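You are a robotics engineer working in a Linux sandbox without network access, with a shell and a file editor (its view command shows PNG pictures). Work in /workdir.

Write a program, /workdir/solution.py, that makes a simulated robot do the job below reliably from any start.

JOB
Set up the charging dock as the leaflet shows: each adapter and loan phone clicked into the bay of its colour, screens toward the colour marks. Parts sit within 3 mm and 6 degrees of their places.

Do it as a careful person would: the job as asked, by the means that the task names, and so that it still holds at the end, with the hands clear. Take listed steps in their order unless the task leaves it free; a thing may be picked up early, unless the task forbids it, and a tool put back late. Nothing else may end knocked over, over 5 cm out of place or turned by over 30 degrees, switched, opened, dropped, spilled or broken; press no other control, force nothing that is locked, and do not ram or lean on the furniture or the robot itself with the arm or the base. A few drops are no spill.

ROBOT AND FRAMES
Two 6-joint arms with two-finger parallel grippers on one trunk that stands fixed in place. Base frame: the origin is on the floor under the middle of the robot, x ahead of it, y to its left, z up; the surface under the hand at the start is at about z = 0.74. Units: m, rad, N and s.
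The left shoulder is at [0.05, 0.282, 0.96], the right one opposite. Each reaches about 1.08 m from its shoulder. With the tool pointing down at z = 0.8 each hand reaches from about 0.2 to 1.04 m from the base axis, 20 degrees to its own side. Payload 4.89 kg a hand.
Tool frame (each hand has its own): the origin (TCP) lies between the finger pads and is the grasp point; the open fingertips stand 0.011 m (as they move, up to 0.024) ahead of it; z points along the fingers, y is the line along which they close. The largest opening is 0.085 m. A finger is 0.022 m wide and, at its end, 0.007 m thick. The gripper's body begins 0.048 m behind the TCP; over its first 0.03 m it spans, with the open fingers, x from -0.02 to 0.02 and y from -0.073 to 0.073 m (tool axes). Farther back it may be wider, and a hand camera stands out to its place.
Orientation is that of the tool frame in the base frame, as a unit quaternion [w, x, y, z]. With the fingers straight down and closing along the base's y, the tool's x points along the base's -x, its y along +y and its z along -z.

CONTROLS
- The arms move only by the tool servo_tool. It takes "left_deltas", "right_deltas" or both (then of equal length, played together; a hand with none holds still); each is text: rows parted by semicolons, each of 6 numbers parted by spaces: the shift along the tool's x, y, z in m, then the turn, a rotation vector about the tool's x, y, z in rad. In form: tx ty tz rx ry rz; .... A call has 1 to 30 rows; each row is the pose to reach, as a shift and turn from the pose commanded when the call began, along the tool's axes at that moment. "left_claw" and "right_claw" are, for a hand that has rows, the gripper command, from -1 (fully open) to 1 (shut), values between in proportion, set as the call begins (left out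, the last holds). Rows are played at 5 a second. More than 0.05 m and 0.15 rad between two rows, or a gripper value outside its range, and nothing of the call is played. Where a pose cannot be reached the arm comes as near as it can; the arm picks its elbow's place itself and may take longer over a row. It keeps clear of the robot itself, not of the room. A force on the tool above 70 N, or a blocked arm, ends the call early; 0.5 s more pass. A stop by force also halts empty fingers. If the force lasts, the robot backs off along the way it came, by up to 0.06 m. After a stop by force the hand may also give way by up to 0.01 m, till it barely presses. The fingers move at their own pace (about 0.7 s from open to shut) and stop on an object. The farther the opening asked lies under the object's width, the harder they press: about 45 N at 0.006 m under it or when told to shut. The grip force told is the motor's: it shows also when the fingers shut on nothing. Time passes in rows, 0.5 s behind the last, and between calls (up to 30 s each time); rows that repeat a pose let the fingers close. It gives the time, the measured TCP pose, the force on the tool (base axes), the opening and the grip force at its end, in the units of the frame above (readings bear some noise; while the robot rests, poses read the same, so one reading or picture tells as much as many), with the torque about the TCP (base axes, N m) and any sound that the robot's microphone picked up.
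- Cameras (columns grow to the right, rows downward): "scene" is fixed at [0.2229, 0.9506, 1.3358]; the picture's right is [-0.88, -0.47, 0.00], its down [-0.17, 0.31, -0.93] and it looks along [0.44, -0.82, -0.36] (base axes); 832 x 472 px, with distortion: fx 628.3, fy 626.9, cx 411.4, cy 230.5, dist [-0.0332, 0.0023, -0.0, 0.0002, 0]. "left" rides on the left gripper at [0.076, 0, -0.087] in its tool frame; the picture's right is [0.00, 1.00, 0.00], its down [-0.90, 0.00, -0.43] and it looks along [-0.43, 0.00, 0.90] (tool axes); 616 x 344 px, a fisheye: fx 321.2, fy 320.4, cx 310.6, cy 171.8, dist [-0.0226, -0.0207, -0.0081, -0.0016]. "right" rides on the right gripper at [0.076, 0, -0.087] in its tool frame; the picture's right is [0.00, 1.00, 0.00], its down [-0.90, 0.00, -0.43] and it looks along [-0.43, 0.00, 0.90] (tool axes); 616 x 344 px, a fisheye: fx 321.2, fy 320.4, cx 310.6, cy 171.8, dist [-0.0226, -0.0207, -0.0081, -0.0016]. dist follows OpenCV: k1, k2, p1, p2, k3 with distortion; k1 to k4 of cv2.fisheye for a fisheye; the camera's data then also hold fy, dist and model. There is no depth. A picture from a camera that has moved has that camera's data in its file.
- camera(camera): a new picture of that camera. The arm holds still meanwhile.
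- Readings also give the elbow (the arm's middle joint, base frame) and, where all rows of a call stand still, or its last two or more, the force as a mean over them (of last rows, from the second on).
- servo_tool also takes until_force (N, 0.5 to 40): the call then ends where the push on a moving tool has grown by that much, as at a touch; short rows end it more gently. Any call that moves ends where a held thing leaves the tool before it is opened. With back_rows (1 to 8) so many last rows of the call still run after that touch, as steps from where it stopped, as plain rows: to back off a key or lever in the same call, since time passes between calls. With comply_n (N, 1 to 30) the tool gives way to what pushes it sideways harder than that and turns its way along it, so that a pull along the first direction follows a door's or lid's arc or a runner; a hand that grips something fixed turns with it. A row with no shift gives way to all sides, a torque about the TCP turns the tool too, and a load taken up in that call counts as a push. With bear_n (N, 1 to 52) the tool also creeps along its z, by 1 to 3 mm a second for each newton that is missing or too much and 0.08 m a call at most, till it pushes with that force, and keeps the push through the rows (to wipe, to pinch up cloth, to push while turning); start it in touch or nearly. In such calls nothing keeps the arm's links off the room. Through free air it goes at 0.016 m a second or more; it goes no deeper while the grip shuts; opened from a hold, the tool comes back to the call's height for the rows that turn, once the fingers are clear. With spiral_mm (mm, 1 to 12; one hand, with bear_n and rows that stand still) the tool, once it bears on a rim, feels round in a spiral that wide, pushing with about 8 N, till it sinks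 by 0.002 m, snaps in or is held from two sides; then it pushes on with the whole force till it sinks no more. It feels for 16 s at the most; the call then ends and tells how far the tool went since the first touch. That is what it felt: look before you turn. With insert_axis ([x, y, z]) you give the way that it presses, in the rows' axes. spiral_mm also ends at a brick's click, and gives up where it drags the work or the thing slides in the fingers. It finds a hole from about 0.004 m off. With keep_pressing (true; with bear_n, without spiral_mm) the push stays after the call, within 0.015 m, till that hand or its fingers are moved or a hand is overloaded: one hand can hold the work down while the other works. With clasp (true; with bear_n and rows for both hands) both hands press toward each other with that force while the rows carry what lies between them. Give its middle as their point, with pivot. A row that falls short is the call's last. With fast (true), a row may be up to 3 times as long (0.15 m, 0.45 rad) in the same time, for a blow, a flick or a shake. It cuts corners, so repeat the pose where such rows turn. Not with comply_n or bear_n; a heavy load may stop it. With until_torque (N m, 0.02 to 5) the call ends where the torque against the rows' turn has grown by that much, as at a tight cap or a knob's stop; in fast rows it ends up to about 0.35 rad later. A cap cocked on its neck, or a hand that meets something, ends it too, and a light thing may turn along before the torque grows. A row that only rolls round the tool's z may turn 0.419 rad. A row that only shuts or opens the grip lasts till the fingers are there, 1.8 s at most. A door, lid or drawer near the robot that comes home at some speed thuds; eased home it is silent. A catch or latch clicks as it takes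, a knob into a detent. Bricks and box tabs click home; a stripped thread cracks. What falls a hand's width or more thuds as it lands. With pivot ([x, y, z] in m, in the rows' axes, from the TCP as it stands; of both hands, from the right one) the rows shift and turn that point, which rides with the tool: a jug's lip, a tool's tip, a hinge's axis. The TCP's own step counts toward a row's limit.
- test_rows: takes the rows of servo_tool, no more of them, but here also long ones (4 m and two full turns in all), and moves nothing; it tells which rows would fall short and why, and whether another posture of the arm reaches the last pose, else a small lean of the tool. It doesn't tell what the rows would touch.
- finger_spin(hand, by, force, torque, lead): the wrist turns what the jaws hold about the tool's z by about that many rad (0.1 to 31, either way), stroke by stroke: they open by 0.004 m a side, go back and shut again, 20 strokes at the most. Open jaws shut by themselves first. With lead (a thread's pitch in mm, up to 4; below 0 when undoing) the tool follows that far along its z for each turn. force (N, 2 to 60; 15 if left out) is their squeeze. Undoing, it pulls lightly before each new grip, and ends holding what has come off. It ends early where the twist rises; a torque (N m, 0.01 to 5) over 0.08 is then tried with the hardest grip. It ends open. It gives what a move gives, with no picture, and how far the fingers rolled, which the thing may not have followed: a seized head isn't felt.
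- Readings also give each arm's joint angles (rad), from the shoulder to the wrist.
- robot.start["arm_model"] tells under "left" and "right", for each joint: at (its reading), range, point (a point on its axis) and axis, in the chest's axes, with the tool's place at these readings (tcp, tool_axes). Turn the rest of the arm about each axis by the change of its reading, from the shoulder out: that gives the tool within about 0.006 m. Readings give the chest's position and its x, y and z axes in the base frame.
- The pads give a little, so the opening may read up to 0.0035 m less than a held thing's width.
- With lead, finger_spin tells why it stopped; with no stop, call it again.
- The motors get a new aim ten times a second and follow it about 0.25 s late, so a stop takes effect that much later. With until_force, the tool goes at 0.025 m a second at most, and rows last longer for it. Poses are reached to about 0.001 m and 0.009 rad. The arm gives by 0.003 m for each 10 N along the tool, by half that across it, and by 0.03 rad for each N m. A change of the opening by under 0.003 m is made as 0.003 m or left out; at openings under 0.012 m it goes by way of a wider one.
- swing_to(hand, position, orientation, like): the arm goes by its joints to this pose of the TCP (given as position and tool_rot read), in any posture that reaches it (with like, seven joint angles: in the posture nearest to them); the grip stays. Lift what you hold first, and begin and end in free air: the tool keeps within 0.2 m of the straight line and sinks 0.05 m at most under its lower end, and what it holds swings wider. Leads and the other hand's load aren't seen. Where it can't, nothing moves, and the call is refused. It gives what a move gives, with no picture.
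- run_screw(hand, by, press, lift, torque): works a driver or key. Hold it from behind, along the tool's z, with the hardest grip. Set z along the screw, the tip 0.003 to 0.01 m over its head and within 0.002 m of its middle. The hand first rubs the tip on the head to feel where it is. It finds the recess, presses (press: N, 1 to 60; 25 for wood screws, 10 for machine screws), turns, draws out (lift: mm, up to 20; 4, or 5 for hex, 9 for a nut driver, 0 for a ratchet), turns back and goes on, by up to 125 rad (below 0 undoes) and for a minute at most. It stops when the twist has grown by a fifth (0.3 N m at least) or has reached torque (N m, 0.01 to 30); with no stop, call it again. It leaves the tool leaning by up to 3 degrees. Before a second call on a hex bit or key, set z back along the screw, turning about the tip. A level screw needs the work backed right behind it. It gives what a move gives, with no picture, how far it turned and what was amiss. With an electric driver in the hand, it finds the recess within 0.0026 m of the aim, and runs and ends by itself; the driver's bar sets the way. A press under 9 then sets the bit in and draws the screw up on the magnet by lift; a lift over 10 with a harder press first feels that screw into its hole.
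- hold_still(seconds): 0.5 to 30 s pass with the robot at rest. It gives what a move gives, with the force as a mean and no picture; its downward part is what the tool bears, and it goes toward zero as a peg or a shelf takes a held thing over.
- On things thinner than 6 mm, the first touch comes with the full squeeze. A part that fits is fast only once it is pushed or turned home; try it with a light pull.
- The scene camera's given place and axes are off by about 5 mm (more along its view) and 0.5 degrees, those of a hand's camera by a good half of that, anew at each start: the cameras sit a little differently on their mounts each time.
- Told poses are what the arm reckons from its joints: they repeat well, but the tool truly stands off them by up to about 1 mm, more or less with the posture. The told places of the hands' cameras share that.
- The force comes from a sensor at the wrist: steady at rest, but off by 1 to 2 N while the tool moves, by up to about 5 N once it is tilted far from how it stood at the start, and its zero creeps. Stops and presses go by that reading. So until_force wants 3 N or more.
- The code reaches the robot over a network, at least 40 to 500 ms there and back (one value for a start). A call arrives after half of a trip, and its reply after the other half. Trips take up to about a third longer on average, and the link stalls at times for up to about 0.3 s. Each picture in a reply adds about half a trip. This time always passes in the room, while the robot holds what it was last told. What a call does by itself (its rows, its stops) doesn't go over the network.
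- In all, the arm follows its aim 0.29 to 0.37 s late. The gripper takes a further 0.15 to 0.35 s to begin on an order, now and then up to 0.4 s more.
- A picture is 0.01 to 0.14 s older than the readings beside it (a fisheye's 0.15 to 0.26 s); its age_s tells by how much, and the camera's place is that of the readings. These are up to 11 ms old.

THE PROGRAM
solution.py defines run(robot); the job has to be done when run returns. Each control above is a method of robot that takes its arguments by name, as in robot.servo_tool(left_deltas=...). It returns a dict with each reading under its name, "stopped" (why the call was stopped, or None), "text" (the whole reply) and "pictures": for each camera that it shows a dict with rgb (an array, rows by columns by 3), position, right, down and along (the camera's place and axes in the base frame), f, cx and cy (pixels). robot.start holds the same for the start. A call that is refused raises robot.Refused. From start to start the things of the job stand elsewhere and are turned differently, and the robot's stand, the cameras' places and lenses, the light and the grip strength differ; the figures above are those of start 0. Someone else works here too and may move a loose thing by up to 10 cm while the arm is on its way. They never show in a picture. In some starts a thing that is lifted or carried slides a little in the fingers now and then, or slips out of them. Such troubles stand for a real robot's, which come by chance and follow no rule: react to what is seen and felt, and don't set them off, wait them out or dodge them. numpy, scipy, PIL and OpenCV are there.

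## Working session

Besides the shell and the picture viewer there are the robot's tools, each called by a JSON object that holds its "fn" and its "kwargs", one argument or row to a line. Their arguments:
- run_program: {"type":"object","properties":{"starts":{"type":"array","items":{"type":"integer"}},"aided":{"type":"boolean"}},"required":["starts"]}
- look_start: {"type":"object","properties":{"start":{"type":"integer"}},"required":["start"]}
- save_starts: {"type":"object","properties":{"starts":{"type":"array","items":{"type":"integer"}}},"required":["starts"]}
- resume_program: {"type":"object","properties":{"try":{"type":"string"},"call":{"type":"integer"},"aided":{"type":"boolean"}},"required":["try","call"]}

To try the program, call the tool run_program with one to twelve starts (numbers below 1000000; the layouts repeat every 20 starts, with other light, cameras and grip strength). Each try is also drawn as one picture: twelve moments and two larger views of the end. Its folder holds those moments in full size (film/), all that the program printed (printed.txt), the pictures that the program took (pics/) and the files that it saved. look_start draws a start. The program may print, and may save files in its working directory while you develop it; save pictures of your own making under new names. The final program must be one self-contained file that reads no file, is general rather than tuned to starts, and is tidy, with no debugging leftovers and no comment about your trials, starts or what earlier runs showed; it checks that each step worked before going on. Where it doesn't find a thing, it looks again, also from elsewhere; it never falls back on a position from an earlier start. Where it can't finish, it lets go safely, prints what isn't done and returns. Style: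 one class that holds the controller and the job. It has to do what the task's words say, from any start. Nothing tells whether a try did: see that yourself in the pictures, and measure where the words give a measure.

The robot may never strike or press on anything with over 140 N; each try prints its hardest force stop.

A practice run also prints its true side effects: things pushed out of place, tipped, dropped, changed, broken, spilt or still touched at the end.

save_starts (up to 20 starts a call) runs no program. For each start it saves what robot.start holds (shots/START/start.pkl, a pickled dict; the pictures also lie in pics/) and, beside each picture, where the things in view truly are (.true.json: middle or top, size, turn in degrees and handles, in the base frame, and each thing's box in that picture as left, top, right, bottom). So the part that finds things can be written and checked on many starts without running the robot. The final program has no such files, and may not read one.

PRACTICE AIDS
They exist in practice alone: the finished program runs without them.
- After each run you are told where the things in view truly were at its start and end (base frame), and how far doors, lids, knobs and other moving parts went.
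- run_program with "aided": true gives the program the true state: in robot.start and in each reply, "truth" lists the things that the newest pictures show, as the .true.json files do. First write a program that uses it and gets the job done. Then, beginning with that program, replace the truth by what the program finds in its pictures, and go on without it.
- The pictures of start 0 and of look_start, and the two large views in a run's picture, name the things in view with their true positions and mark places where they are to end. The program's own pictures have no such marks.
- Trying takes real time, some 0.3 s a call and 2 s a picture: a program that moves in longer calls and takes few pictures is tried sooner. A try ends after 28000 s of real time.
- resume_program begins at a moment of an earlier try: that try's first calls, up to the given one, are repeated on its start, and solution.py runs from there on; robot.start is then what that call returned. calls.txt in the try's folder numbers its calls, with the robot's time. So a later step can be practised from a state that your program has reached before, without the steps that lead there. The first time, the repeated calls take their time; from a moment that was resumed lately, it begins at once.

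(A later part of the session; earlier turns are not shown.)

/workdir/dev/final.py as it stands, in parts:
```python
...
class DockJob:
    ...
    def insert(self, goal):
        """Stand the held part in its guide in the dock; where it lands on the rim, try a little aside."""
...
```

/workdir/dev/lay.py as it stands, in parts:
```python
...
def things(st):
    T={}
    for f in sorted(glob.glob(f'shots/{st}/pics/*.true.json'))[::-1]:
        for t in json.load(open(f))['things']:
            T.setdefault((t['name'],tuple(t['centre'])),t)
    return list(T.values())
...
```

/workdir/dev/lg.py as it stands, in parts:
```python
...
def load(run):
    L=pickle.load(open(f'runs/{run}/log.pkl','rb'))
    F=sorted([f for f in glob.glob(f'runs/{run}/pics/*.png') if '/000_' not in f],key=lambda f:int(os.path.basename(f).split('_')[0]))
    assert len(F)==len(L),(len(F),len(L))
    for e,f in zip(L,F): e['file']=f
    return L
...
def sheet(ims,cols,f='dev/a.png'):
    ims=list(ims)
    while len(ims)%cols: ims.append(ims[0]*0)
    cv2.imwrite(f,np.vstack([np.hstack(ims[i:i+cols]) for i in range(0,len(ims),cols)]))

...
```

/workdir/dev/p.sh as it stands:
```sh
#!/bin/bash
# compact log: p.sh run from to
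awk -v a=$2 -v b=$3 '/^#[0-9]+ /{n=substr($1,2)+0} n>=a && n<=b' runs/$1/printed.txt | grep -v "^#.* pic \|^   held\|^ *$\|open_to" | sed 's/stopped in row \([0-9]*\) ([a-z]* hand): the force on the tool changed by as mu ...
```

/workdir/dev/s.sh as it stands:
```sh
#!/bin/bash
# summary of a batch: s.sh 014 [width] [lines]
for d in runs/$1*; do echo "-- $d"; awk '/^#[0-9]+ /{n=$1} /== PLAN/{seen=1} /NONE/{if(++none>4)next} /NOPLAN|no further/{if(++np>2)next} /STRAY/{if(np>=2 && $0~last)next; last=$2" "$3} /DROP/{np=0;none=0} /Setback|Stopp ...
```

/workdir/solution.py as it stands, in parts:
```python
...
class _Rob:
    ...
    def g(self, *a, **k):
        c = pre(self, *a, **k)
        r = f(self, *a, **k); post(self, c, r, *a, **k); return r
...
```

{"fn": "run_program", "kwargs": {
  "starts": [14,15,16,17,18,4],
  "aided": true
}}

```text
start 14: the program ran to its end; ended at 1506 s after 704 calls; force stops 0; side effects: none; picture: runs/019_start14/film.png
truly, at the start (base frame, m): back rest middle [0.61, -0.347, 0.79], turned -75.0 degrees; back rest middle [0.656, -0.334, 0.79], turned -75.0 degrees; back rest middle [0.702, -0.322, 0.79], turned -75.0 degrees; back rest middle [0.749, -0.309, 0.79], turned -75.0 degrees; charging adapter middle [0.583, 0.047, 0.752], turned -47.0 degrees; loan phone middle [0.706, 0.323, 0.814], turned -78.0 degrees; charging adapter middle [0.659, 0.117, 0.752], turned 4.0 degrees; loan phone middle [0.8, 0.344, 0.814], turned -78.0 degrees; charging adapter middle [0.621, -0.166, 0.752], turned 67.0 degrees; loan phone middle [0.659, 0.313, 0.814], turned -78.0 degrees; charging adapter middle [0.541, 0.043, 0.752], turned -96.0 degrees; loan phone middle [0.753, 0.333, 0.814], turned -78.0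 degrees; power supply middle [0.615, -0.505, 0.795], turned -90.0 degrees; back rest holder middle [0.682, -0.327, 0.757], turned -75.0 degrees; phone holder middle [0.729, 0.328, 0.757], turned -78.0 degrees; red plug middle [0.506, -0.474, 0.746], turned 0.0 degrees
truly, at the end (base frame, m): back rest middle [0.724, -0.044, 0.792], turned -90.0 degrees; back rest middle [0.724, 0.044, 0.792], turned -90.0 degrees; back rest middle [0.724, -0.132, 0.792], turned -90.0 degrees; back rest middle [0.724, 0.132, 0.792], turned -90.0 degrees; charging adapter middle [0.715, 0.132, 0.766], turned -90.0 degrees; loan phone middle [0.715, 0.132, 0.834], turned -90.0 degrees; charging adapter middle [0.715, 0.044, 0.766], turned 90.0 degrees; loan phone middle [0.715, 0.044, 0.834], turned -90.0 degrees; charging adapter middle [0.704, -0.098, 0.759], turned -54.0 degrees; loan phone middle [0.659, 0.313, 0.814], turned -78.0 degrees; charging adapter middle [0.715, -0.132, 0.766], turned 90.0 degrees; loan phone middle [0.715, -0.132, 0.834], turned -90.0 degrees; rubber buffer middle [0.46, 0.496, 0.745], turned -90.0 degrees; black plug middle [0.361, -0.486, 0.746], turned 0.0 degrees; red plug middle [0.506, -0.474, 0.746], turned 0.0 degrees; power supply middle [0.615, -0.505, 0.795], turned -90.0 degrees
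                                                                                                                                                                                                                                                                                                                                                                                                                                                                                                                                                                                                                                                                                                                                                                                                                                                                                                                                                                                                                                                                                                                                                                                                                                                                                                                                                                                                                                                                                                                                                                                                                                                                                                                                                                                                                                                                                                                                                                                                                                                                                                                                                                                                                                                                                                                                                                                                                                                                                                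                           
END 1506.1 wall 1066 cpu 151 {'adapter': ['green'], 'phone': ['green']}

start 15: the program ran to its end; ended at 1712 s after 922 calls; force stops 0; side effects: none; picture: runs/019_start15/film.png
truly, at the start (base frame, m): back rest middle [0.724, -0.175, 0.79], turned -99.0 degrees; back rest middle [0.771, -0.182, 0.79], turned -99.0 degrees; back rest middle [0.819, -0.19, 0.79], turned -99.0 degrees; back rest middle [0.866, -0.197, 0.79], turned -99.0 degrees; charging adapter middle [0.756, 0.073, 0.752], turned 75.0 degrees; loan phone middle [0.797, 0.304, 0.814], turned -86.0 degrees; charging adapter middle [0.968, 0.412, 0.752], turned -18.0 degrees; loan phone middle [0.893, 0.311, 0.814], turned -86.0 degrees; charging adapter middle [0.724, 0.015, 0.752], turned 124.0 degrees; loan phone middle [0.749, 0.301, 0.814], turned -86.0 degrees; charging adapter middle [0.794, 0.139, 0.752], turned -71.0 degrees; loan phone middle [0.845, 0.307, 0.814], turned -86.0 degrees; phone holder middle [0.821, 0.306, 0.757], turned -86.0 degrees; back rest holder middle [0.798, -0.186, 0.757], turned -99.0 degrees; black plug middle [0.511, -0.436, 0.746], turned 0.0 degrees; red plug middle [0.656, -0.424, 0.746], turned 0.0 degrees
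truly, at the end (base frame, m): back rest middle [0.875, 0.006, 0.792], turned -90.0 degrees; back rest middle [0.875, -0.082, 0.792], turned -90.0 degrees; back rest middle [0.874, 0.094, 0.792], turned -90.0 degrees; back rest middle [0.807, 0.092, 0.753], turned 180.0 degrees; charging adapter middle [0.771, 0.081, 0.745], turned 97.0 degrees; loan phone middle [0.773, 0.301, 0.814], turned -84.0 degrees; charging adapter middle [0.865, 0.094, 0.766], turned 90.0 degrees; loan phone middle [0.865, 0.094, 0.834], turned -90.0 degrees; charging adapter middle [0.865, 0.006, 0.766], turned 90.0 degrees; loan phone middle [0.865, 0.003, 0.834], turned -90.0 degrees; charging adapter middle [0.865, -0.082, 0.766], turned 89.0 degrees; loan phone middle [0.865, -0.082, 0.834], turned -91.0 degrees; leaflet middle [1.034, 0.086, 0.873], turned -89.0 degrees; phone holder middle [0.797, 0.304, 0.757], turned -84.0 degrees; back rest holder middle [0.799, -0.185, 0.757], turned -98.0 degrees; black plug middle [0.511, -0.436, 0.746], turned 0.0 degrees
                                                                                                                                                                                                                                                                                                                                                                                                                                                                                                                                                                                                                                                                                                                                                                                                                                                                                                                                                                                                                                                                                                                                                                                                                                                                                                                                                                                      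                                                                                                                                                                                                                                                                                                                                                                                                                                                                                                                                                                                                                                                                                                                                                                                                                                                                                                                                                                                                                                                                                                                   
END 1711.8 wall 1353 cpu 264 {'adapter': ['red'], 'back rest': ['red'], 'phone': ['red']}

start 16: the program ran to its end; ended at 2106 s after 959 calls; force stops 0; side effects: none; picture: runs/019_start16/film.png
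truly, at the start (base frame, m): back rest middle [0.663, -0.261, 0.79], turned -90.0 degrees; back rest middle [0.711, -0.261, 0.79], turned -90.0 degrees; back rest middle [0.759, -0.261, 0.79], turned -90.0 degrees; back rest middle [0.807, -0.261, 0.79], turned -90.0 degrees; charging adapter middle [0.759, 0.125, 0.752], turned 129.0 degrees; loan phone middle [0.7, 0.277, 0.814], turned -95.0 degrees; charging adapter middle [0.948, 0.335, 0.752], turned 35.0 degrees; loan phone middle [0.796, 0.269, 0.814], turned -95.0 degrees; charging adapter middle [0.75, 0.176, 0.752], turned 90.0 degrees; loan phone middle [0.652, 0.282, 0.814], turned -95.0 degrees; charging adapter middle [0.631, 0.061, 0.752], turned 130.0 degrees; loan phone middle [0.748, 0.273, 0.814], turned -95.0 degrees; phone holder middle [0.724, 0.275, 0.757], turned -95.0 degrees; back rest holder middle [0.738, -0.261, 0.757], turned -90.0 degrees; power supply middle [0.715, -0.505, 0.795], turned -90.0 degrees; red plug middle [0.606, -0.474, 0.746], turned 0.0 degrees
truly, at the end (base frame, m): back rest middle [0.825, 0.044, 0.792], turned -90.0 degrees; back rest middle [0.825, -0.044, 0.792], turned -90.0 degrees; back rest middle [0.825, 0.132, 0.792], turned -90.0 degrees; back rest middle [0.824, -0.132, 0.792], turned -90.0 degrees; charging adapter middle [0.815, 0.132, 0.766], turned -89.0 degrees; loan phone middle [0.815, 0.132, 0.834], turned -90.0 degrees; charging adapter middle [0.815, 0.044, 0.766], turned 90.0 degrees; loan phone middle [0.815, 0.044, 0.834], turned -90.0 degrees; charging adapter middle [0.815, -0.044, 0.766], turned -90.0 degrees; loan phone middle [0.815, -0.044, 0.834], turned -90.0 degrees; charging adapter middle [0.815, -0.132, 0.766], turned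 -90.0 degrees; loan phone middle [0.668, 0.288, 0.778], turned -92.0 degrees; black plug middle [0.461, -0.486, 0.746], turned 0.0 degrees; thumb nut middle [0.49, 0.496, 0.747], turned -90.0 degrees; rubber buffer middle [0.56, 0.496, 0.745], turned -90.0 degrees; thumb nut middle [0.49, 0.554, 0.747], turned -90.0 degrees
                                                                                                                                                                                                                                                                                                                                                                                                                                                                                                                                                                                                                                                                                                                                                                                                                                                                                                                                                                                                                                                                                                                                                                                                                                                                                                                                                                                                                                                                                                                                                                                                                                                                                                                                                                                                                                                                                                                                                                                                                                                                                                                                                         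                                                                                                                                                                                                                                                                                                                                                                                        
END 2106.1 wall 1438 cpu 208 {'phone': ['white']}

start 17: the program ran to its end; ended at 1430 s after 783 calls; force stops 0; side effects: none; picture: runs/019_start17/film.png
truly, at the start (base frame, m): back rest middle [0.691, -0.318, 0.79], turned -90.0 degrees; back rest middle [0.739, -0.319, 0.79], turned -90.0 degrees; back rest middle [0.787, -0.319, 0.79], turned -90.0 degrees; back rest middle [0.835, -0.319, 0.79], turned -90.0 degrees; charging adapter middle [0.732, -0.426, 0.752], turned -115.0 degrees; loan phone middle [0.701, 0.267, 0.814], turned -108.0 degrees; charging adapter middle [0.822, -0.246, 0.752], turned 20.0 degrees; loan phone middle [0.792, 0.236, 0.814], turned -108.0 degrees; charging adapter middle [0.868, -0.088, 0.752], turned 78.0 degrees; loan phone middle [0.656, 0.282, 0.814], turned -108.0 degrees; charging adapter middle [0.725, -0.209, 0.752], turned 18.0 degrees; loan phone middle [0.747, 0.251, 0.814], turned -108.0 degrees; phone holder middle [0.724, 0.259, 0.757], turned -108.0 degrees; back rest holder middle [0.767, -0.319, 0.757], turned -90.0 degrees; red plug middle [0.606, -0.524, 0.746], turned 0.0 degrees; power supply middle [0.715, -0.555, 0.795], turned -90.0 degrees
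truly, at the end (base frame, m): back rest middle [0.823, -0.006, 0.792], turned -90.0 degrees; back rest middle [0.824, 0.082, 0.792], turned -90.0 degrees; back rest middle [0.825, -0.094, 0.792], turned -90.0 degrees; back rest middle [0.824, -0.182, 0.792], turned -90.0 degrees; charging adapter middle [0.815, 0.082, 0.766], turned -90.0 degrees; loan phone middle [0.815, 0.082, 0.834], turned -90.0 degrees; charging adapter middle [0.822, -0.246, 0.752], turned 20.0 degrees; loan phone middle [0.792, 0.236, 0.814], turned -108.0 degrees; charging adapter middle [0.815, -0.094, 0.766], turned 90.0 degrees; loan phone middle [0.815, -0.094, 0.834], turned -90.0 degrees; charging adapter middle [0.815, -0.182, 0.766], turned 90.0 degrees; loan phone middle [0.816, -0.182, 0.834], turned -90.0 degrees; thumb nut middle [0.49, 0.446, 0.747], turned -90.0 degrees; thumb nut middle [0.49, 0.504, 0.747], turned -90.0 degrees; rubber buffer middle [0.56, 0.446, 0.745], turned -90.0 degrees; black plug middle [0.461, -0.536, 0.746], turned 0.0 degrees
                                                                                                                                                                                                                                                                                                                                                                                                                                                                                                                                                                                                                                                                                                                                                                                                                                                                                                                                                                                                                                                                                                                                                                                                                                                                                                                                                                                       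                                                                                                                                                                                                                                                                                                                                                                                                                                                                                                                                                                                                                                                                                                                                                                                                                                                                                                                                                                                                                                                                                                                                  
END 1429.7 wall 1105 cpu 192 {'adapter': ['yellow'], 'phone': ['yellow']}

start 18: the program ran to its end; ended at 1458 s after 724 calls; force stops 0; side effects: none; picture: runs/019_start18/film.png
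truly, at the start (base frame, m): back rest middle [0.672, -0.273, 0.79], turned -84.0 degrees; back rest middle [0.719, -0.268, 0.79], turned -84.0 degrees; back rest middle [0.767, -0.263, 0.79], turned -84.0 degrees; back rest middle [0.815, -0.258, 0.79], turned -84.0 degrees; charging adapter middle [0.7, -0.176, 0.752], turned 174.0 degrees; loan phone middle [0.755, 0.368, 0.814], turned -97.0 degrees; charging adapter middle [0.733, 0.071, 0.752], turned 168.0 degrees; loan phone middle [0.85, 0.357, 0.814], turned -97.0 degrees; charging adapter middle [0.746, -0.084, 0.752], turned -27.0 degrees; loan phone middle [0.707, 0.374, 0.814], turned -97.0 degrees; charging adapter middle [0.725, 0.224, 0.752], turned 36.0 degrees; loan phone middle [0.802, 0.363, 0.814], turned -97.0 degrees; phone holder middle [0.779, 0.366, 0.757], turned -97.0 degrees; back rest holder middle [0.746, -0.265, 0.757], turned -84.0 degrees; rubber buffer middle [0.56, 0.546, 0.745], turned -90.0 degrees; power supply middle [0.715, -0.455, 0.795], turned -90.0 degrees
truly, at the end (base frame, m): back rest middle [0.825, 0.006, 0.792], turned -90.0 degrees; back rest middle [0.824, -0.082, 0.792], turned -90.0 degrees; back rest middle [0.823, 0.094, 0.792], turned -90.0 degrees; back rest middle [0.854, 0.177, 0.761], turned -90.0 degrees; charging adapter middle [0.815, 0.182, 0.766], turned -90.0 degrees; loan phone middle [0.815, 0.182, 0.834], turned -90.0 degrees; charging adapter middle [0.753, 0.091, 0.745], turned -167.0 degrees; loan phone middle [0.85, 0.357, 0.814], turned -97.0 degrees; charging adapter middle [0.815, 0.006, 0.766], turned -90.0 degrees; loan phone middle [0.815, 0.006, 0.834], turned -90.0 degrees; charging adapter middle [0.815, -0.082, 0.766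], turned 90.0 degrees; loan phone middle [0.815, -0.082, 0.834], turned -90.0 degrees; black plug middle [0.461, -0.436, 0.746], turned 0.0 degrees; thumb nut middle [0.49, 0.546, 0.747], turned -90.0 degrees; red plug middle [0.606, -0.424, 0.746], turned 0.0 degrees; yellow plug middle [0.561, -0.534, 0.746], turned 0.0 degrees
                                                                                                                                                                                                                                                                                                                                                                                                                                                                                                                                                                                                                                                                                                                                                                                                                                                                                                                                                                                                                                                                                                                                                                                                                                                                                                                                                                                                                                                                                                                                                                                                                                                                                                                                                                                                                                                                                                                                                                                                                                                                                                                                                   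                                                                                                                                                                                                                                                                                                                                                                      
END 1458.3 wall 1058 cpu 147 {'adapter': ['yellow'], 'phone': ['yellow']}

start 4: the program ran to its end; ended at 1180 s after 607 calls; force stops 0; side effects: none; picture: runs/019_start4/film.png
truly, at the start (base frame, m): back rest middle [0.614, -0.369, 0.79], turned -90.0 degrees; back rest middle [0.662, -0.369, 0.79], turned -90.0 degrees; back rest middle [0.71, -0.369, 0.79], turned -90.0 degrees; back rest middle [0.758, -0.368, 0.79], turned -90.0 degrees; charging adapter middle [0.764, -0.284, 0.752], turned 127.0 degrees; loan phone middle [0.673, 0.163, 0.814], turned -53.0 degrees; charging adapter middle [0.651, 0.029, 0.752], turned 173.0 degrees; loan phone middle [0.75, 0.222, 0.814], turned -53.0 degrees; charging adapter middle [0.666, -0.118, 0.752], turned -74.0 degrees; loan phone middle [0.635, 0.134, 0.814], turned -53.0 degrees; charging adapter middle [0.706, -0.009, 0.752], turned -60.0 degrees; loan phone middle [0.712, 0.193, 0.814], turned -53.0 degrees; power supply middle [0.665, -0.555, 0.795], turned -90.0 degrees; red plug middle [0.556, -0.524, 0.746], turned 0.0 degrees; phone holder middle [0.692, 0.178, 0.757], turned -53.0 degrees; back rest holder middle [0.689, -0.369, 0.757], turned -90.0 degrees
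truly, at the end (base frame, m): back rest middle [0.774, -0.006, 0.792], turned -90.0 degrees; back rest middle [0.775, 0.082, 0.792], turned -90.0 degrees; back rest middle [0.775, -0.094, 0.792], turned -90.0 degrees; back rest middle [0.775, -0.182, 0.792], turned -90.0 degrees; charging adapter middle [0.765, 0.082, 0.766], turned -90.0 degrees; loan phone middle [0.765, 0.082, 0.834], turned -90.0 degrees; charging adapter middle [0.765, -0.006, 0.766], turned 90.0 degrees; loan phone middle [0.765, -0.006, 0.834], turned -90.0 degrees; charging adapter middle [0.765, -0.094, 0.766], turned 90.0 degrees; loan phone middle [0.766, -0.094, 0.834], turned -90.0 degrees; charging adapter middle [0.765, -0.182, 0.766], turned 90.0 degrees; loan phone middle [0.765, -0.182, 0.834], turned -91.0 degrees; thumb nut middle [0.44, 0.446, 0.747], turned -90.0 degrees; rubber buffer middle [0.51, 0.446, 0.745], turned -90.0 degrees; rubber buffer middle [0.51, 0.504, 0.745], turned -90.0 degrees; black plug middle [0.411, -0.536, 0.746], turned 0.0 degrees
                                                                                                                                                                                                                                                                                                                                                                                                                                                                                                                                                                                                                                                                                                                                                                                                                                                                                                                                                                                                                                                                                                                                                                                                                                                                                                                                                                                   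                                                                                                                                                                                                                                                                                                                                                                                                                                                                                                                                                                                                                                                                                                                                                                                                                                                                                                                                                                                                                                                                                                                                                                                 
END 1179.8 wall 840 cpu 104 {}
```

```bash
cd /workdir && dev/s.sh 019 150 26
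```

```text
-- runs/019_start14
#113 DROP red adapter [0.72 109.45 32.8]
#143 STRAY red adapter 3 spot [10 124 7] q 0.73 ([0.686, 0.125, 0.759], 48.0, 90) x [-0 0 -1] z [-0.71 0.7 0] TRUE [-0.4 0.3 0] 90/90
#155 DROP green adapter [12.87 -68.85 34.22]
#184 STRAY green adapter 3 spot [18 -100 7] q 0.82 ([0.704, -0.098, 0.759], -54.0, 90) x [0 -0 -1] z [-0.82 -0.58 -0] TRUE [-0.2 1.3 0] 90/90
#184 PLAN yellow adapter left w 10 gap 22 area 134 cost 3.71 tilts 0 0 VIA [-75 0 -14 0 0 -0] 3.1s
#230 PLAN red adapter left w 26 gap 38 area 41 cost 7.66 tilts 60 30 VIA [-75 0 -14 0 0 -0] 1.7s
#276 NOPLAN green adapter 2.5s
#276 NOPLAN green adapter 1.4s
#472 DROP back rest [-90.54 90.55 122.39]
#506 STRAY back rest 6 spot [-110 96 -9] q 0.83 ([0.569, 0.094, 0.745], -90.0, 90) x [0 -0 1] z [-1 -0.01 0] TRUE [0.2 -0.7 0.8] 90/90
#506 PLAN back rest left w 48 gap 60 area 44 cost 6.54 tilts 45 45 VIA [38 132 0 -0 -0 180] 1.7s
#589 DROP white phone [27.13 -33.74 112.73]
#623 STRAY white phone 6 spot [-90 96 -9] q 0.92 ([0.601, 0.086, 0.744], -164.0, 90) x [0 -0 1] z [-0.27 0.96 0] TRUE [0.2 -0.2 0.8] 90/90
#623 PLAN white phone right w 58 gap 70 area 60 cost 6.84 tilts 45 45 VIA [26 -132 17 -0 -0 180] 1.6s
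-- runs/019_start15
#77 DROP green adapter [-92.31 -42.07 32.78]
#105 STRAY green adapter 3 spot [-78 -40 -9] q 0.88 ([0.765, 0.012, 0.745], 125.0, 90) x [0 0 -1] z [0.82 0.57 0] TRUE [0.1 -0.9 0.1] 90/90
#105 PLAN green adapter left w 26 gap 38 area 26 cost 7.14 tilts 30 60 VIA [-75 -40 -14 -0 0 0] 1.5s
#138 DROP red adapter [-48 52.94 32.29]
#167 STRAY red adapter 3 spot [-58 32 -9] q 0.67 ([0.778, 0.083, 0.745], 89.0, 90) x [-0.03 -0.11 0.99] z [-1 0.01 -0.03] TRUE [-0.5 -1.4 -1] 90/92
#194 NOPLAN red adapter 2.5s
#194 NOPLAN red adapter 1.4s
#194 PLAN white adapter left w 26 gap 38 area 75 cost 3.22 tilts 30 30 0.1s
#225 PLAN yellow adapter left w 26 gap 38 area 85 cost 1.81 tilts 15 15 VIA [-75 -40 -14 -0 0 0] 1.3s
#487 DROP back rest [12.51 -232.96 200.62]
#524 STRAY back rest 6 spot [18 72 15] q 0.76 ([0.855, 0.092, 0.777], -179.0, 90) x [0.87 0.01 -0.5] z [0.01 -1 -0] TRUE [-1.2 -1.2 0.2] 90/90
#524 NOPLAN back rest 0.4s
#524 NOPLAN back rest 0.4s
#665 DROP white phone [16.25 144.38 111.78]
#699 STRAY white phone 6 spot [-10 304 27] q 0.93 ([0.829, 0.32, 0.776], 4.0, 90) x [0.71 0.05 -0.7] z [-0.07 1 0.01] TRUE [-1.2 -1.4 0.9] 90/90
#699 PLAN white phone left w 58 gap 70 area 60 cost 7.12 tilts 60 45 1.1s
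#709 there is no free way for the left hand.
#744 STRAY white phone 6 spot [-22 248 27] q 0.87 ([0.813, 0.321, 0.778], 7.0, 90) x [-0.01 -0 -1] z [-0.11 0.99 0] TRUE [-0.8 -1 -0.3] 90/90
#785 the yellow phone did not find its way in.
#821 STRAY yellow phone 6 spot [66 -4 7] q 0.27 ([0.862, 0.093, 0.81], -90.0, 30) NONE
#834 STRAY yellow phone 6 spot [26 44 62] q 0.88 ([0.862, 0.093, 0.81], -90.0, 30) x [0.87 -0 -0.5] z [0.5 -0 0.87] TRUE [-0.6 -1.3 -0.2] 30/30
#852 the yellow phone did not find its way in.
#891 STRAY yellow phone 6 spot [-26 44 -9] q 0.86 ([0.845, 0.094, 0.793], -90.0, 36) x [0.81 -0 -0.59] z [0.59 -0 0.81] TRUE [-1.1 -0.5 0.1] 36/36
#922 Stopped: there is no free way for the left hand.
-- runs/019_start16
#78 DROP white adapter [-28.34 -60.92 33.2]
#107 STRAY white adapter 3 spot [-54 -100 -9] q 0.76 ([0.731, -0.102, 0.745], 109.0, 90) x [0 0 -1] z [-0.94 -0.34 -0] TRUE [0.1 -0.4 -0] 90/90
#107 PLAN white adapter left w 26 gap 38 area 41 cost 7.83 tilts 60 30 VIA [-75 0 -14 -0 0 0] 1.1s
#119 REAL SLIP
#146 STRAY white adapter 3 spot [-50 -152 -1] q 0.85 ([0.739, -0.15, 0.752], 32.0, 0) x [-0.51 0.86 0] z [0 -0 1] TRUE [-0 -0.1 -0.1] 0/0
#146 PLAN green adapter left w 26 gap 32 area 85 cost 2.54 tilts 15 15 VIA [-75 0 -14 -0 0 0] 2.6s
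#196 PLAN red adapter left w 10 gap 16 area 114 cost 5.79 tilts 0 0 VIA [-75 0 -14 -0 0 0] 3.1s
#255 DROP yellow adapter [56.81 94.55 61.64]
#284 STRAY yellow adapter 3 spot [54 44 7] q 0.77 ([0.845, 0.046, 0.759], 85.0, 90) x [-0 -0 -1] z [1 -0.09 -0] TRUE [-0.3 0 -0] 90/90
#284 PLAN yellow adapter left w 26 gap 38 area 117 cost 4.85 tilts 0 0 VIA [-68 5 -9 107 34 -107] 3.8s
#304 PLAN yellow adapter left w 26 gap 38 area 41 cost 7.74 tilts 60 30 VIA [-75 0 -14 -0 0 0] 2.0s
#452 DROP back rest [-16.95 -196.05 38.99]
#489 STRAY back rest 6 spot [-54 -172 -9] q 0.81 ([0.731, -0.171, 0.745], -99.0, 90) x [-0 -0 1] z [-0.99 0.17 -0] TRUE [0.8 0 0.6] 90/90
#489 PLAN back rest right w 48 gap 60 area 44 cost 6.38 tilts 45 45 VIA [38 132 0 -0 0 180] 1.5s
#553 REAL SLIP
#592 STRAY back rest 6 spot [-10 -380 -9] q 0.79 ([0.784, -0.373, 0.745], 139.0, 90) x [0 -0 1] z [0.66 0.75 0] TRUE [0.6 -0.6 0.6] 90/90
#592 PLAN back rest right w 48 gap 60 area 44 cost 5.93 tilts 45 45 VIA [38 -132 0 -0 0 180] 0.8s
#632 REAL SLIP
#665 STRAY back rest 6 spot [-42 -128 -1] q 0.83 ([0.764, -0.127, 0.751], -90.0, 105) x [-0.25 -0 0.97] z [-0.97 0.01 -0.25] TRUE [-0.2 0.1 0.2] 105/1
#665 PLAN back rest right w 48 gap 60 area 44 cost 6.48 tilts 60 45 VIA [38 -132 0 -0 0 180] 1.2s
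#786 REAL SLIP
#820 STRAY white phone 6 spot [-98 288 27] q 0.90 ([0.668, 0.288, 0.778], -92.0, 90) x [0 -0 1] z [-1 0.04 0] TRUE [1.5 0.3 0.2] 90/90
#820 PLAN white phone right w 58 gap 70 area 70 cost 7.40 tilts 60 30 VIA [26 -132 18 -0 0 180] 0.8s
#822 there is no free way for the right hand.
#842 PLAN white phone right w 58 gap 70 area 70 cost 7.40 tilts 60 30 VIA [26 -132 18 -0 0 180] 1.1s
#844 there is no free way for the right hand.
-- runs/019_start17
#96 PLAN red adapter right w 26 gap 38 area 75 cost 2.10 tilts 30 30 0.1s
#126 NOPLAN yellow adapter 3.9s
#126 NOPLAN yellow adapter 2.2s
#126 PLAN green adapter right w 26 gap 38 area 69 cost 5.13 tilts 0 0 VIA [-75 -0 -14 -0 0 0] 2.0s
#137 DROP green adapter [-4.33 -18.16 33.1]
#166 STRAY green adapter 3 spot [-14 -20 15] q 0.83 ([0.779, -0.066, 0.766], -158.0, 0) x [-0.37 0.93 -0] z [-0 0 1] TRUE [0.3 1.6 0.1] 0/0
#177 DROP green adapter [22.78 -39.75 35.95]
#206 STRAY green adapter 3 spot [26 -40 27] q 0.80 ([0.82, -0.092, 0.774], 82.0, 37) x [0.78 0.01 -0.63] z [0.61 -0.23 0.76] TRUE [-0.1 1.8 1.6] 37/41
#206 NOPLAN yellow adapter 4.1s
#206 NOPLAN yellow adapter 2.0s
#206 PLAN green adapter right w 26 gap 38 area 69 cost 5.89 tilts 27 15 VIA [-75 -0 -14 -0 0 0] 1.3s
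#397 DROP back rest [-29.72 -165.4 37.7]
#433 STRAY back rest 6 spot [-70 -132 -9] q 0.75 ([0.717, -0.18, 0.745], -166.0, 90) x [0 0 1] z [-0.25 0.97 -0] TRUE [0.3 0.7 0.8] 90/90
#433 PLAN back rest right w 48 gap 60 area 44 cost 6.33 tilts 45 45 VIA [38 132 0 -0 -0 180] 1.3s
#504 the back rest did not find its way in.
#544 STRAY back rest 6 spot [-74 -128 -9] q 0.77 ([0.716, -0.182, 0.745], -165.0, 90) x [0 0 1] z [-0.26 0.97 -0] TRUE [-0.3 0.8 0.8] 90/90
#544 PLAN back rest right w 48 gap 60 area 44 cost 6.32 tilts 45 45 VIA [38 132 0 -0 -0 180] 1.3s
#725 the white phone is not where it was.
#760 STRAY white phone 6 spot [62 -124 40] q 0.87 ([0.817, -0.182, 0.815], -90.0, 16) x [0.96 -0.01 -0.28] z [0.28 -0 0.96] TRUE [0.1 0.8 0.8] 16/16
-- runs/019_start18
#104 DROP white adapter [-21.62 114.66 33.09]
#136 STRAY white adapter 3 spot [-78 200 -9] q 0.85 ([0.71, 0.246, 0.745], 24.0, 90) x [0 -0 -1] z [0.42 -0.91 0] TRUE [-0.7 -0.1 -0] 90/90
#136 PLAN white adapter left w 26 gap 38 area 41 cost 7.37 tilts 60 30 VIA [-75 -40 -14 -0 0 -0] 1.6s
#195 DROP yellow adapter [-35.22 22.93 31.93]
#225 STRAY yellow adapter 3 spot [-34 40 -9] q 0.85 ([0.753, 0.091, 0.745], -167.0, 90) x [0 0 -1] z [-0.21 0.98 0] TRUE [-0.4 -0 0] 90/90
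#251 REAL SLIP
#253 NOPLAN yellow adapter 3.0s
#253 NOPLAN yellow adapter 1.7s
#426 DROP back rest [-26.86 -97.49 30.77]
#460 STRAY back rest 6 spot [-82 -88 -9] q 0.75 ([0.702, -0.041, 0.745], -53.0, 90) x [0 0 1] z [-0.8 -0.6 0] TRUE [-0.6 0.1 0.6] 90/90
#460 PLAN back rest left w 48 gap 60 area 44 cost 6.49 tilts 45 45 VIA [38 44 0 -0 -0 180] 1.4s
#629 DROP white phone [1.86 197.22 161.44]
#666 STRAY white phone 6 spot [-22 228 -9] q 0.83 ([0.763, 0.295, 0.765], -173.0, 70) x [0.04 -0.34 0.94] z [-0.11 0.93 0.34] TRUE [0.2 -0.2 0] 70/70
#666 PLAN white phone left w 58 gap 70 area 235 cost 4.35 tilts 25 45 VIA [25 -132 17 -0 -0 180] 0.8s
-- runs/019_start4
#106 DROP green adapter [-60.62 -67.05 30.46]
#135 STRAY green adapter 3 spot [-58 -64 -1] q 0.81 ([0.683, -0.117, 0.752], -42.0, 0) x [-0.66 -0.75 -0] z [-0 -0 1] TRUE [0 -0.6 0.1] 0/0
#162 PLAN white adapter right w 26 gap 32 area 69 cost 5.48 tilts 0 0 VIA [-75 0 -14 -0 0 0] 2.9s
#173 DROP white adapter [-50.88 28.84 31.25]
#201 STRAY white adapter 3 spot [-54 28 -1] q 0.90 ([0.686, -0.022, 0.752], 10.0, 0) x [0.18 -0.98 0] z [-0 0 1] TRUE [0.5 -0.7 -0] 0/0
#331 DROP back rest [-22.59 -270.67 39.16]
#367 STRAY back rest 6 spot [-50 -188 -9] q 0.86 ([0.69, -0.24, 0.745], -176.0, 90) x [0 -0 1] z [-0.06 1 0] TRUE [-0.1 -0.7 0.7] 90/90
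#367 PLAN back rest right w 48 gap 60 area 61 cost 4.52 tilts 0 0 VIA [-69 22 -7 27 -87 28] 4.5s
#385 PLAN back rest right w 48 gap 60 area 44 cost 6.52 tilts 45 45 VIA [38 -44 0 -0 -0 180] 2.0s
#540 DROP yellow phone [-22.02 189.44 149]
#575 STRAY yellow phone 6 spot [-42 28 -9] q 0.92 ([0.703, 0.004, 0.754], 169.0, 92) x [0.23 0 -0.97] z [-0.17 -0.98 -0.04] TRUE [-0.4 -0.9 0.6] 92/92
#575 PLAN yellow phone left w 58 gap 70 area 60 cost 6.66 tilts 49 45 1.6s
```

```bash
cd /workdir && ls runs/019_start17/film | tail -4; ls shots | head -30; cat dev/lay.py; python - <<'E'
import sys; sys.path.insert(0,'dev')
from lg import *
L=load('019_start17')
es=[e for e in L if 'stray' in e and e['stray'][2]=='yellow']
i=L.index(es[0]) if 0 else [k for k,e in enumerate(L) if e is es[0]][0]
ims=[cv2.imread(e['file'])[::-1,::-1] for e in L[i-2:i+1]]+[cv2.imread(L[-1]['file'])[::-1,::-1]]
sheet(ims,2)
E
```

```text
08_870s.png
09_1026s.png
10_1264s.png
11_1430s.png
0
1
10
11
12
13
14
15
16
17
18
19
2
3
4
5
6
7
8
9
import json,glob,numpy as np,pickle
def things(st):
    T={}
    for f in sorted(glob.glob(f'shots/{st}/pics/*.true.json'))[::-1]:
        for t in json.load(open(f))['things']:
            T.setdefault((t['name'],tuple(t['centre'])),t)
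    return list(T.values())
if __name__=='__main__':
    for st in range(20):
        T=things(st)
        oth={t['name']:t['centre'] for t in T if t['name'] not in('back rest','loan phone','charging adapter')}
        print(st,oth)
        print('    ',[(t['centre'][:2],t['yaw']) for t in T if t['name']=='charging adapter'],[(t['name'][:5],t['yaw']) for t in T if 'holder' in t['name']])
```

View /workdir/dev/a.png

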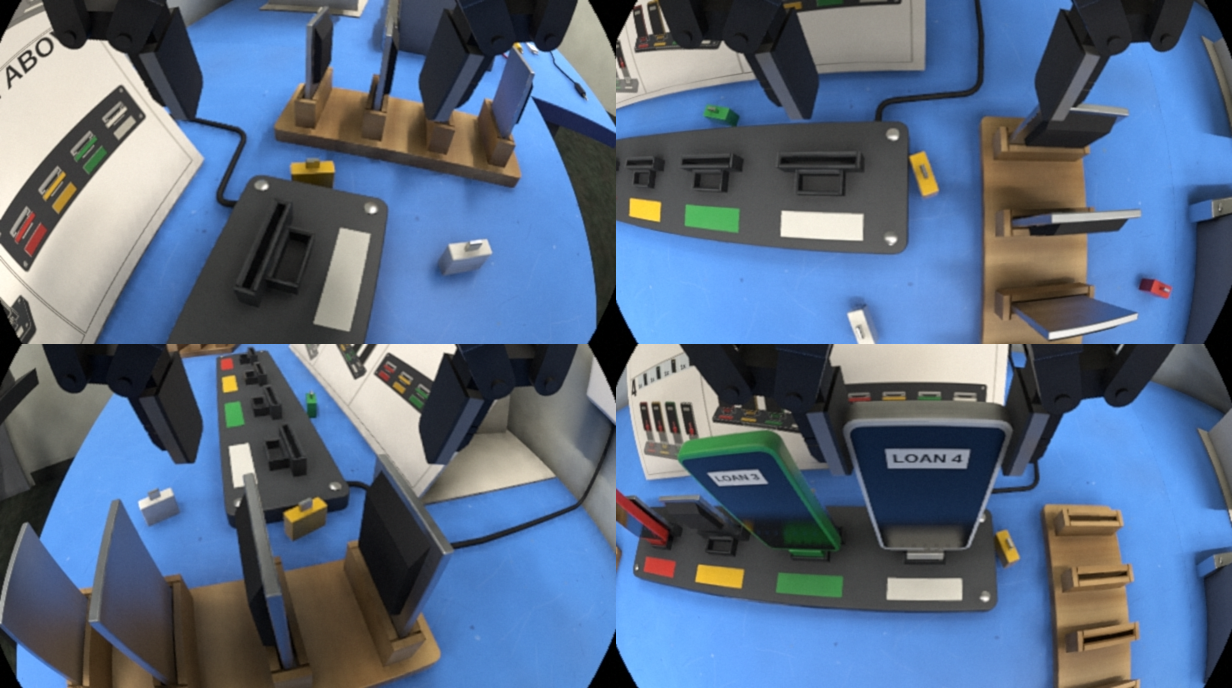

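```bash
cd /workdir && nproc && python - <<'E'
import sys; sys.path.insert(0,'dev')
from lay import *
for st in range(20):
    T=things(st); g=lambda n:[t for t in T if t['name']==n]
    ps=g('power supply'); d=g('charging dock')
    o=np.array(ps[0]['centre'][:2])+(0.0745,0.505) if ps else np.array([np.nan]*2)
    f=lambda t:tuple(((np.array(t['centre'][:2])-o)*1000).round().astype(int).tolist())+(int(t['yaw']),)
    print(st,o.round(3),len(d),'L',[f(t) for t in g('leaflet')],'H',[f(t) for t in g('phone holder')+g('back rest holder')],'A',[f(t) for t in g('charging adapter')])
E
```

```text
2
0 [nan nan] 0 L [] H [(-9223372036854775808, -9223372036854775808, -82), (-9223372036854775808, -9223372036854775808, -117)] A [(-9223372036854775808, -9223372036854775808, 159), (-9223372036854775808, -9223372036854775808, -119), (-9223372036854775808, -9223372036854775808, -102), (-9223372036854775808, -9223372036854775808, 57)]
1 [0.79 0.1 ] 0 L [] H [] A [(-151, -287, -149), (-153, -16, -107), (-154, -106, 173), (-30, 33, -7)]
2 [0.74 0.05] 0 L [] H [(-68, 267, -102), (-55, -304, -83)] A [(-143, -64, -152), (152, 287, 68), (-68, -24, 132), (-93, 18, 152)]
3 [ 0.69 -0.05] 0 L [] H [(-26, 259, -80), (52, -314, -109)] A [(-104, -167, -72), (-162, 155, -108), (-42, 50, -112), (-76, 368, -144)]
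4 [ 0.74 -0.05] 0 L [] H [(-48, 228, -53), (-51, -319, -90)] A [(24, -234, 127), (-89, 79, 173), (-74, -68, -74), (-34, 41, -60)]
5 [0.69 0.1 ] 0 L [] H [(-32, 304, -81), (30, -280, -103)] A [(-133, -260, 15), (18, 221, -172), (-46, 76, 87), (-53, -35, -21)]
6 [nan nan] 0 L [] H [] A [(-9223372036854775808, -9223372036854775808, -165), (-9223372036854775808, -9223372036854775808, -167), (-9223372036854775808, -9223372036854775808, 102), (-9223372036854775808, -9223372036854775808, -104)]
7 [0.64 0.05] 0 L [] H [(-30, 309, -118), (3, -293, -83)] A [(-78, -41, -144), (80, 48, 88), (-164, -166, -20), (-119, -32, -52)]
8 [ 0.79 -0.05] 0 L [] H [] A [(-104, -158, 45), (-98, 95, 20), (-68, 7, 60), (-56, 63, 128)]
9 [0.69 0.  ] 0 L [] H [(44, -328, -87)] A [(-34, -219, 77), (-126, -202, -20), (-104, -102, 12), (-26, 157, -103)]
10 [ 0.79 -0.1 ] 0 L [] H [(-28, 318, -93), (-36, -280, -100)] A [(-34, 28, -80), (-147, -49, -12), (-35, 83, -147), (-68, -115, 102)]
11 [nan nan] 0 L [] H [(-9223372036854775808, -9223372036854775808, -102)] A [(-9223372036854775808, -9223372036854775808, -123), (-9223372036854775808, -9223372036854775808, -126), (-9223372036854775808, -9223372036854775808, -14), (-9223372036854775808, -9223372036854775808, 54)]
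12 [nan nan] 0 L [(-9223372036854775808, -9223372036854775808, -87)] H [(-9223372036854775808, -9223372036854775808, -72)] A [(-9223372036854775808, -9223372036854775808, -11), (-9223372036854775808, -9223372036854775808, 159), (-9223372036854775808, -9223372036854775808, -71), (-9223372036854775808, -9223372036854775808, -180)]
13 [0.74 0.05] 0 L [] H [(-27, 319, -91), (-28, -244, -116)] A [(-146, -32, 77), (-176, 219, 111), (-60, -99, -175), (16, 238, -170)]
14 [0.69 0.  ] 0 L [] H [(39, 328, -78), (-7, -327, -75)] A [(-107, 47, -47), (-30, 117, 4), (-68, -166, 67), (-148, 43, -96)]
15 [nan nan] 0 L [] H [(-9223372036854775808, -9223372036854775808, -86), (-9223372036854775808, -9223372036854775808, -99)] A [(-9223372036854775808, -9223372036854775808, 75), (-9223372036854775808, -9223372036854775808, -18), (-9223372036854775808, -9223372036854775808, 124), (-9223372036854775808, -9223372036854775808, -71)]
16 [0.79 0.  ] 0 L [] H [(-66, 275, -95), (-51, -261, -90)] A [(-30, 125, 129), (158, 335, 35), (-39, 176, 90), (-158, 61, 130)]
17 [ 0.79 -0.05] 0 L [] H [(-66, 309, -108), (-22, -269, -90)] A [(-57, -376, -115), (32, -196, 20), (79, -38, 78), (-64, -159, 18)]
18 [0.79 0.05] 0 L [] H [(-10, 316, -97), (-43, -315, -84)] A [(-90, -226, 174), (-56, 21, 168), (-43, -134, -27), (-64, 174, 36)]
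19 [0.64 0.  ] 0 L [] H [(96, 317, -74), (-7, -329, -90)] A [(-85, -80, -110), (-70, 169, -170), (-42, -179, 7), (-45, 59, -143)]<stdin>:7: RuntimeWarning: invalid value encountered in cast
```

```bash
cd /workdir && dev/p.sh 019_start17 700 726 | grep -v " travel "; echo; dev/p.sh 019_start17 436 475 | grep -v " travel \|see_dock"
```

```text
#700 pick l {'uf': 5} [0.7424, 0.2516, 0.8678] [0.6, -0.1, 0.5] 0.0705   
   see_part white phone [ 0.3  0.1 -0.1 -0.  -0.   0.3] q 0.83 TRUE [ 0.2  0.4 -0.1] 0/0
#702 pick l  [0.7427, 0.2518, 0.8667] [0.8, -0.8, 0.0] 0.0705   
#703 pick l {'left_claw': 1.0} [0.7427, 0.2519, 0.867] [0.8, -0.6, 0.5] 0.058   
#704 pick l {'uf': 15} [0.7431, 0.2518, 0.9122] [1.0, -0.4, -1.6] 0.058   TRUE [ -0.1   0.6 -20.3] 0/0
   see_held white phone [ 0.1 -0.3  0.   0.  -0.   0. ] [0.38 0.48]
   see_held white phone [ 0.1 -0.  -0.   0.1 -0.  -0. ] [0.36 0.45]
   see_dock [-0.6  0.1  0.4 -0.  -0.   0.1] 1.00
#710 insert l {'uf': 6} [0.8093, -0.1825, 0.8988] [-1.7, -1.1, -0.3] 0.058   TRUE [ -4.4   0.1 -19.9] 4/0
   see_held white phone [-0.2 -0.4  0.  -0.1  0.   0. ] [0.2  0.48]
   see_dock [-0.1  0.1  0.3 -0.  -0.   0.1] 1.00
#712 insert l {'uf': 6} [0.8107, -0.1823, 0.8981] [-1.8, -1.4, 3.8] 0.058   TRUE [ -5.4   1.2 -20.3] 5/1
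#713 insert l {'uf': 7} [0.8113, -0.1821, 0.8978] [-0.2, -1.6, 1.6] 0.058 STOP5  TRUE [ -5.1   0.9 -20. ] 5/1
#714 insert l  [0.8113, -0.1822, 0.9096] [0.4, -0.6, -1.6] 0.058   TRUE [ -5.    0.5 -19.7] 5/1
   see_held white phone [-0.1 -0.2  0.  -0.   0.  -0. ] [0.14 0.47]
   see_dock [-0.2  0.1  0.  -0.  -0.   0.1] 1.00
#716 insert l {'uf': 6} [0.8093, -0.1827, 0.8993] [0.4, -1.6, -0.5] 0.058   TRUE [ -5.5   1.2 -20.4] 6/0
   see_held white phone [-0.1 -0.3  0.  -0.1  0.   0. ] [0.19 0.49]
   see_dock [-0.6 -0.2  0.2 -0.  -0.   0.1] 1.00
#718 insert l {'uf': 6} [0.8089, -0.1818, 0.8947] [-0.1, -1.3, -0.1] 0.058   TRUE [ -5.    1.1 -19.8] 6/0
#719 insert l {'uf': 7} [0.8094, -0.182, 0.8888] [0.7, -0.8, 1.4] 0.058 STOP9  TRUE [ -5.6   1.1 -19.9] 6/0
#720 press l {'bear_n': 28} [0.8096, -0.182, 0.8885] [1.1, 1.7, 26.9] 0.058   TRUE [ -6.6   1.2 -19.7] 6/1
#722 release l  [0.8095, -0.1818, 0.9158] [0.1, -0.7, -0.6] 0.0665   
   LOSE white phone is not where it was q 0.20 TRUE [  2.2   1.  -20.9] 16/0
Setback: the white phone is not where it was.

   see_part back rest [-0.   0.1  0.7  0.2  0.   0. ] q 0.72 TRUE [0.5 0.  0.9] 90/90
#437 pick r  [0.713, -0.1654, 0.7983] [-0.3, 1.4, -0.6] 0.06   
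#438 pick r {'uf': 5} [0.7131, -0.1655, 0.7648] [-1.3, 0.1, -0.4] 0.06   
   see_part back rest [-0.  -0.  -0.4  0.2  0.   0. ] q 0.52 TRUE [0.5 0.5 0.9] 90/90
#440 pick r  [0.7124, -0.1657, 0.7638] [-0.7, 0.5, -0.3] 0.06   
#441 pick r {'right_claw': 1.0} [0.7124, -0.1656, 0.7637] [-0.7, 1.5, 0.2] 0.048   
#442 pick r {'uf': 15} [0.7123, -0.1659, 0.8081] [0.1, 0.8, -0.8] 0.048   TRUE [-0.1  0.8  0.5] 90/90
   see_held back rest [-0.  -0.2  0.   0.2  0.   0. ] [0.4  0.73]
   pad_shade 0.50
   pad_shade 1.00
   see_held back rest [  0.6   1.  -11.2   0.1 -13.    0.1] [0.13 0.71]
   see_held back rest [ 0.1 -0.2 -0.  -0.  -0.   0.1] [0.63 0.81]
#452 insert r {'uf': 6} [0.7959, 0.0813, 0.8321] [3.5, 1.8, -0.1] 0.048   TRUE [-6.   1.4  0.1] 14/0
   see_held back rest [ 0.2 -0.  -0.  -0.  -0.   0. ] [0.56 0.74]
#454 insert r {'uf': 6} [0.7955, 0.0813, 0.8283] [3.6, 2.4, -0.9] 0.048   TRUE [-5.4  1.1 -0.1] 14/0
#455 insert r {'uf': 8} [0.795, 0.0813, 0.8276] [3.7, 2.1, 1.6] 0.048 STOP5TRUE [-5.1  1.1 -0.7] 14/1
#456 insert r  [0.795, 0.0813, 0.8397] [3.0, 2.5, -0.2] 0.048   TRUE [-4.9  1.  -0.4] 14/0
   see_held back rest [ 0.1  0.1 -0.  -0.  -0.  -0. ] [0.67 0.73]
#458 insert r {'uf': 6} [0.7951, 0.0814, 0.8315] [4.0, 2.2, 0.2] 0.048   TRUE [-4.9  0.9 -0.2] 14/0
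   see_held back rest [-0.  0.  0. -0.  0.  0.] [0.78 0.74]
#460 insert r {'uf': 6} [0.7953, 0.0804, 0.8284] [2.7, 2.4, 0.1] 0.048   TRUE [-5.3  1.5 -0.5] 14/0
#461 insert r {'uf': 8} [0.7947, 0.0807, 0.8276] [3.2, 2.5, 2.6] 0.048 STOP6TRUE [-4.8  1.1 -0.7] 14/1
#462 insert r  [0.7951, 0.081, 0.8391] [2.8, 2.1, -1.1] 0.048   TRUE [-5.1  0.9 -0.2] 14/0
   see_held back rest [ 0.1 -0.1 -0.  -0.  -0.   0. ] [0.63 0.67]
#464 insert r {'uf': 6} [0.797, 0.0812, 0.8319] [3.0, 2.3, 0.8] 0.048   TRUE [-4.7  1.2 -0.5] 14/0
   see_held back rest [ 0.1 -0.   0.  -0.   0.   0. ] [0.76 0.76]
#466 insert r {'uf': 6} [0.7979, 0.0816, 0.8286] [3.4, 2.4, 1.5] 0.048   TRUE [-5.5  0.8 -0.3] 14/0
#467 insert r {'uf': 8} [0.797, 0.0816, 0.828] [2.3, 2.5, 2.1] 0.048 STOP6TRUE [-4.9  0.9 -0. ] 14/0
#468 insert r  [0.798, 0.0821, 0.8394] [3.1, 2.6, -0.2] 0.048   TRUE [-4.7  0.4 -0.1] 14/0
   see_held back rest [ 0.1  0.   0.  -0.   0.  -0. ] [0.73 0.75]
#470 insert r {'uf': 6} [0.7958, 0.0833, 0.8323] [3.9, 2.1, 0.6] 0.048   TRUE [-4.4  1.2 -0.1] 14/0
   see_held back rest [ 0.1 -0.   0.   0.   0.   0. ] [0.72 0.7 ]
#472 insert r {'uf': 6} [0.7961, 0.0822, 0.8286] [3.1, 2.9, 0.8] 0.048   TRUE [-4.7  1.1 -0.6] 14/0
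#473 insert r {'uf': 8} [0.7959, 0.0823, 0.8278] [3.6, 2.1, 1.1] 0.048 STOP5TRUE [-4.7  1.1 -0. ] 15/1
#474 insert r  [0.797, 0.0817, 0.8401] [3.5, 2.2, 0.4] 0.048   TRUE [-4.6  0.8 -0. ] 14/0
   see_held back rest [ 0.   0.1 -0.   0.  -0.  -0. ] [0.62 0.69]
```

```bash
cd /workdir && cat dev/ov.py; grep -n "pic " runs/019_start17/printed.txt | awk -F'#' '{split($2,a," "); if((a[1]>=441&&a[1]<=454)||(a[1]>=703&&a[1]<=712)) print $2}'; python dev/ov.py 019_start17 b 443 446 448 451
```

```text
from lg import *
# ov.py run kind n1 n2 ... : overlay the believed pose (as in the next log entry) on pictures
run,kind=sys.argv[1],{'a':'adapter','b':'back rest','p':'phone'}[sys.argv[2]]
L=load(run); ims=[]
for n in map(int,sys.argv[3:]):
    i=min(range(len(L)),key=lambda i:abs(L[i]['n']-n)); e=L[i]; j=job(e); v=view(e)
    st=next((x['stray'] for x in L[i:i+6] if 'stray' in x),None) if 'search' in e['tag'] else None
    if st: p=new_part(st[1],st[2],st[4] if st[4] is not None else pose(*st[3])@pose(z=-KINDS[kind].size[2]/2))
    else: p=j.held or min([p for p in j.parts if p.kind==kind],key=lambda p:norm(middle_of(kind,p.frame)-(e['tool']@pose(z=.04))[:3,3]))
    ims.append(crop(v,p.frame,part_edges(kind,p.colour),j.obstacles(p)+part_boxes(kind,p.frame),f"{e['n']} {e['tag'][-1]}",S=400,gain=1.1,zoom=1.4))
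sheet(ims,min(4,len(ims)) if len(ims)!=6 else 3)
443 pic right ['carry', 'pick']
446 pic left ['insert', 'inspect_rest']
448 pic right ['insert', 'inspect_rest']
451 pic right ['carry', 'insert']
453 pic right ['carry', 'insert']
705 pic left ['carry', 'pick']
709 pic left ['carry', 'insert']
711 pic left ['carry', 'insert']
```

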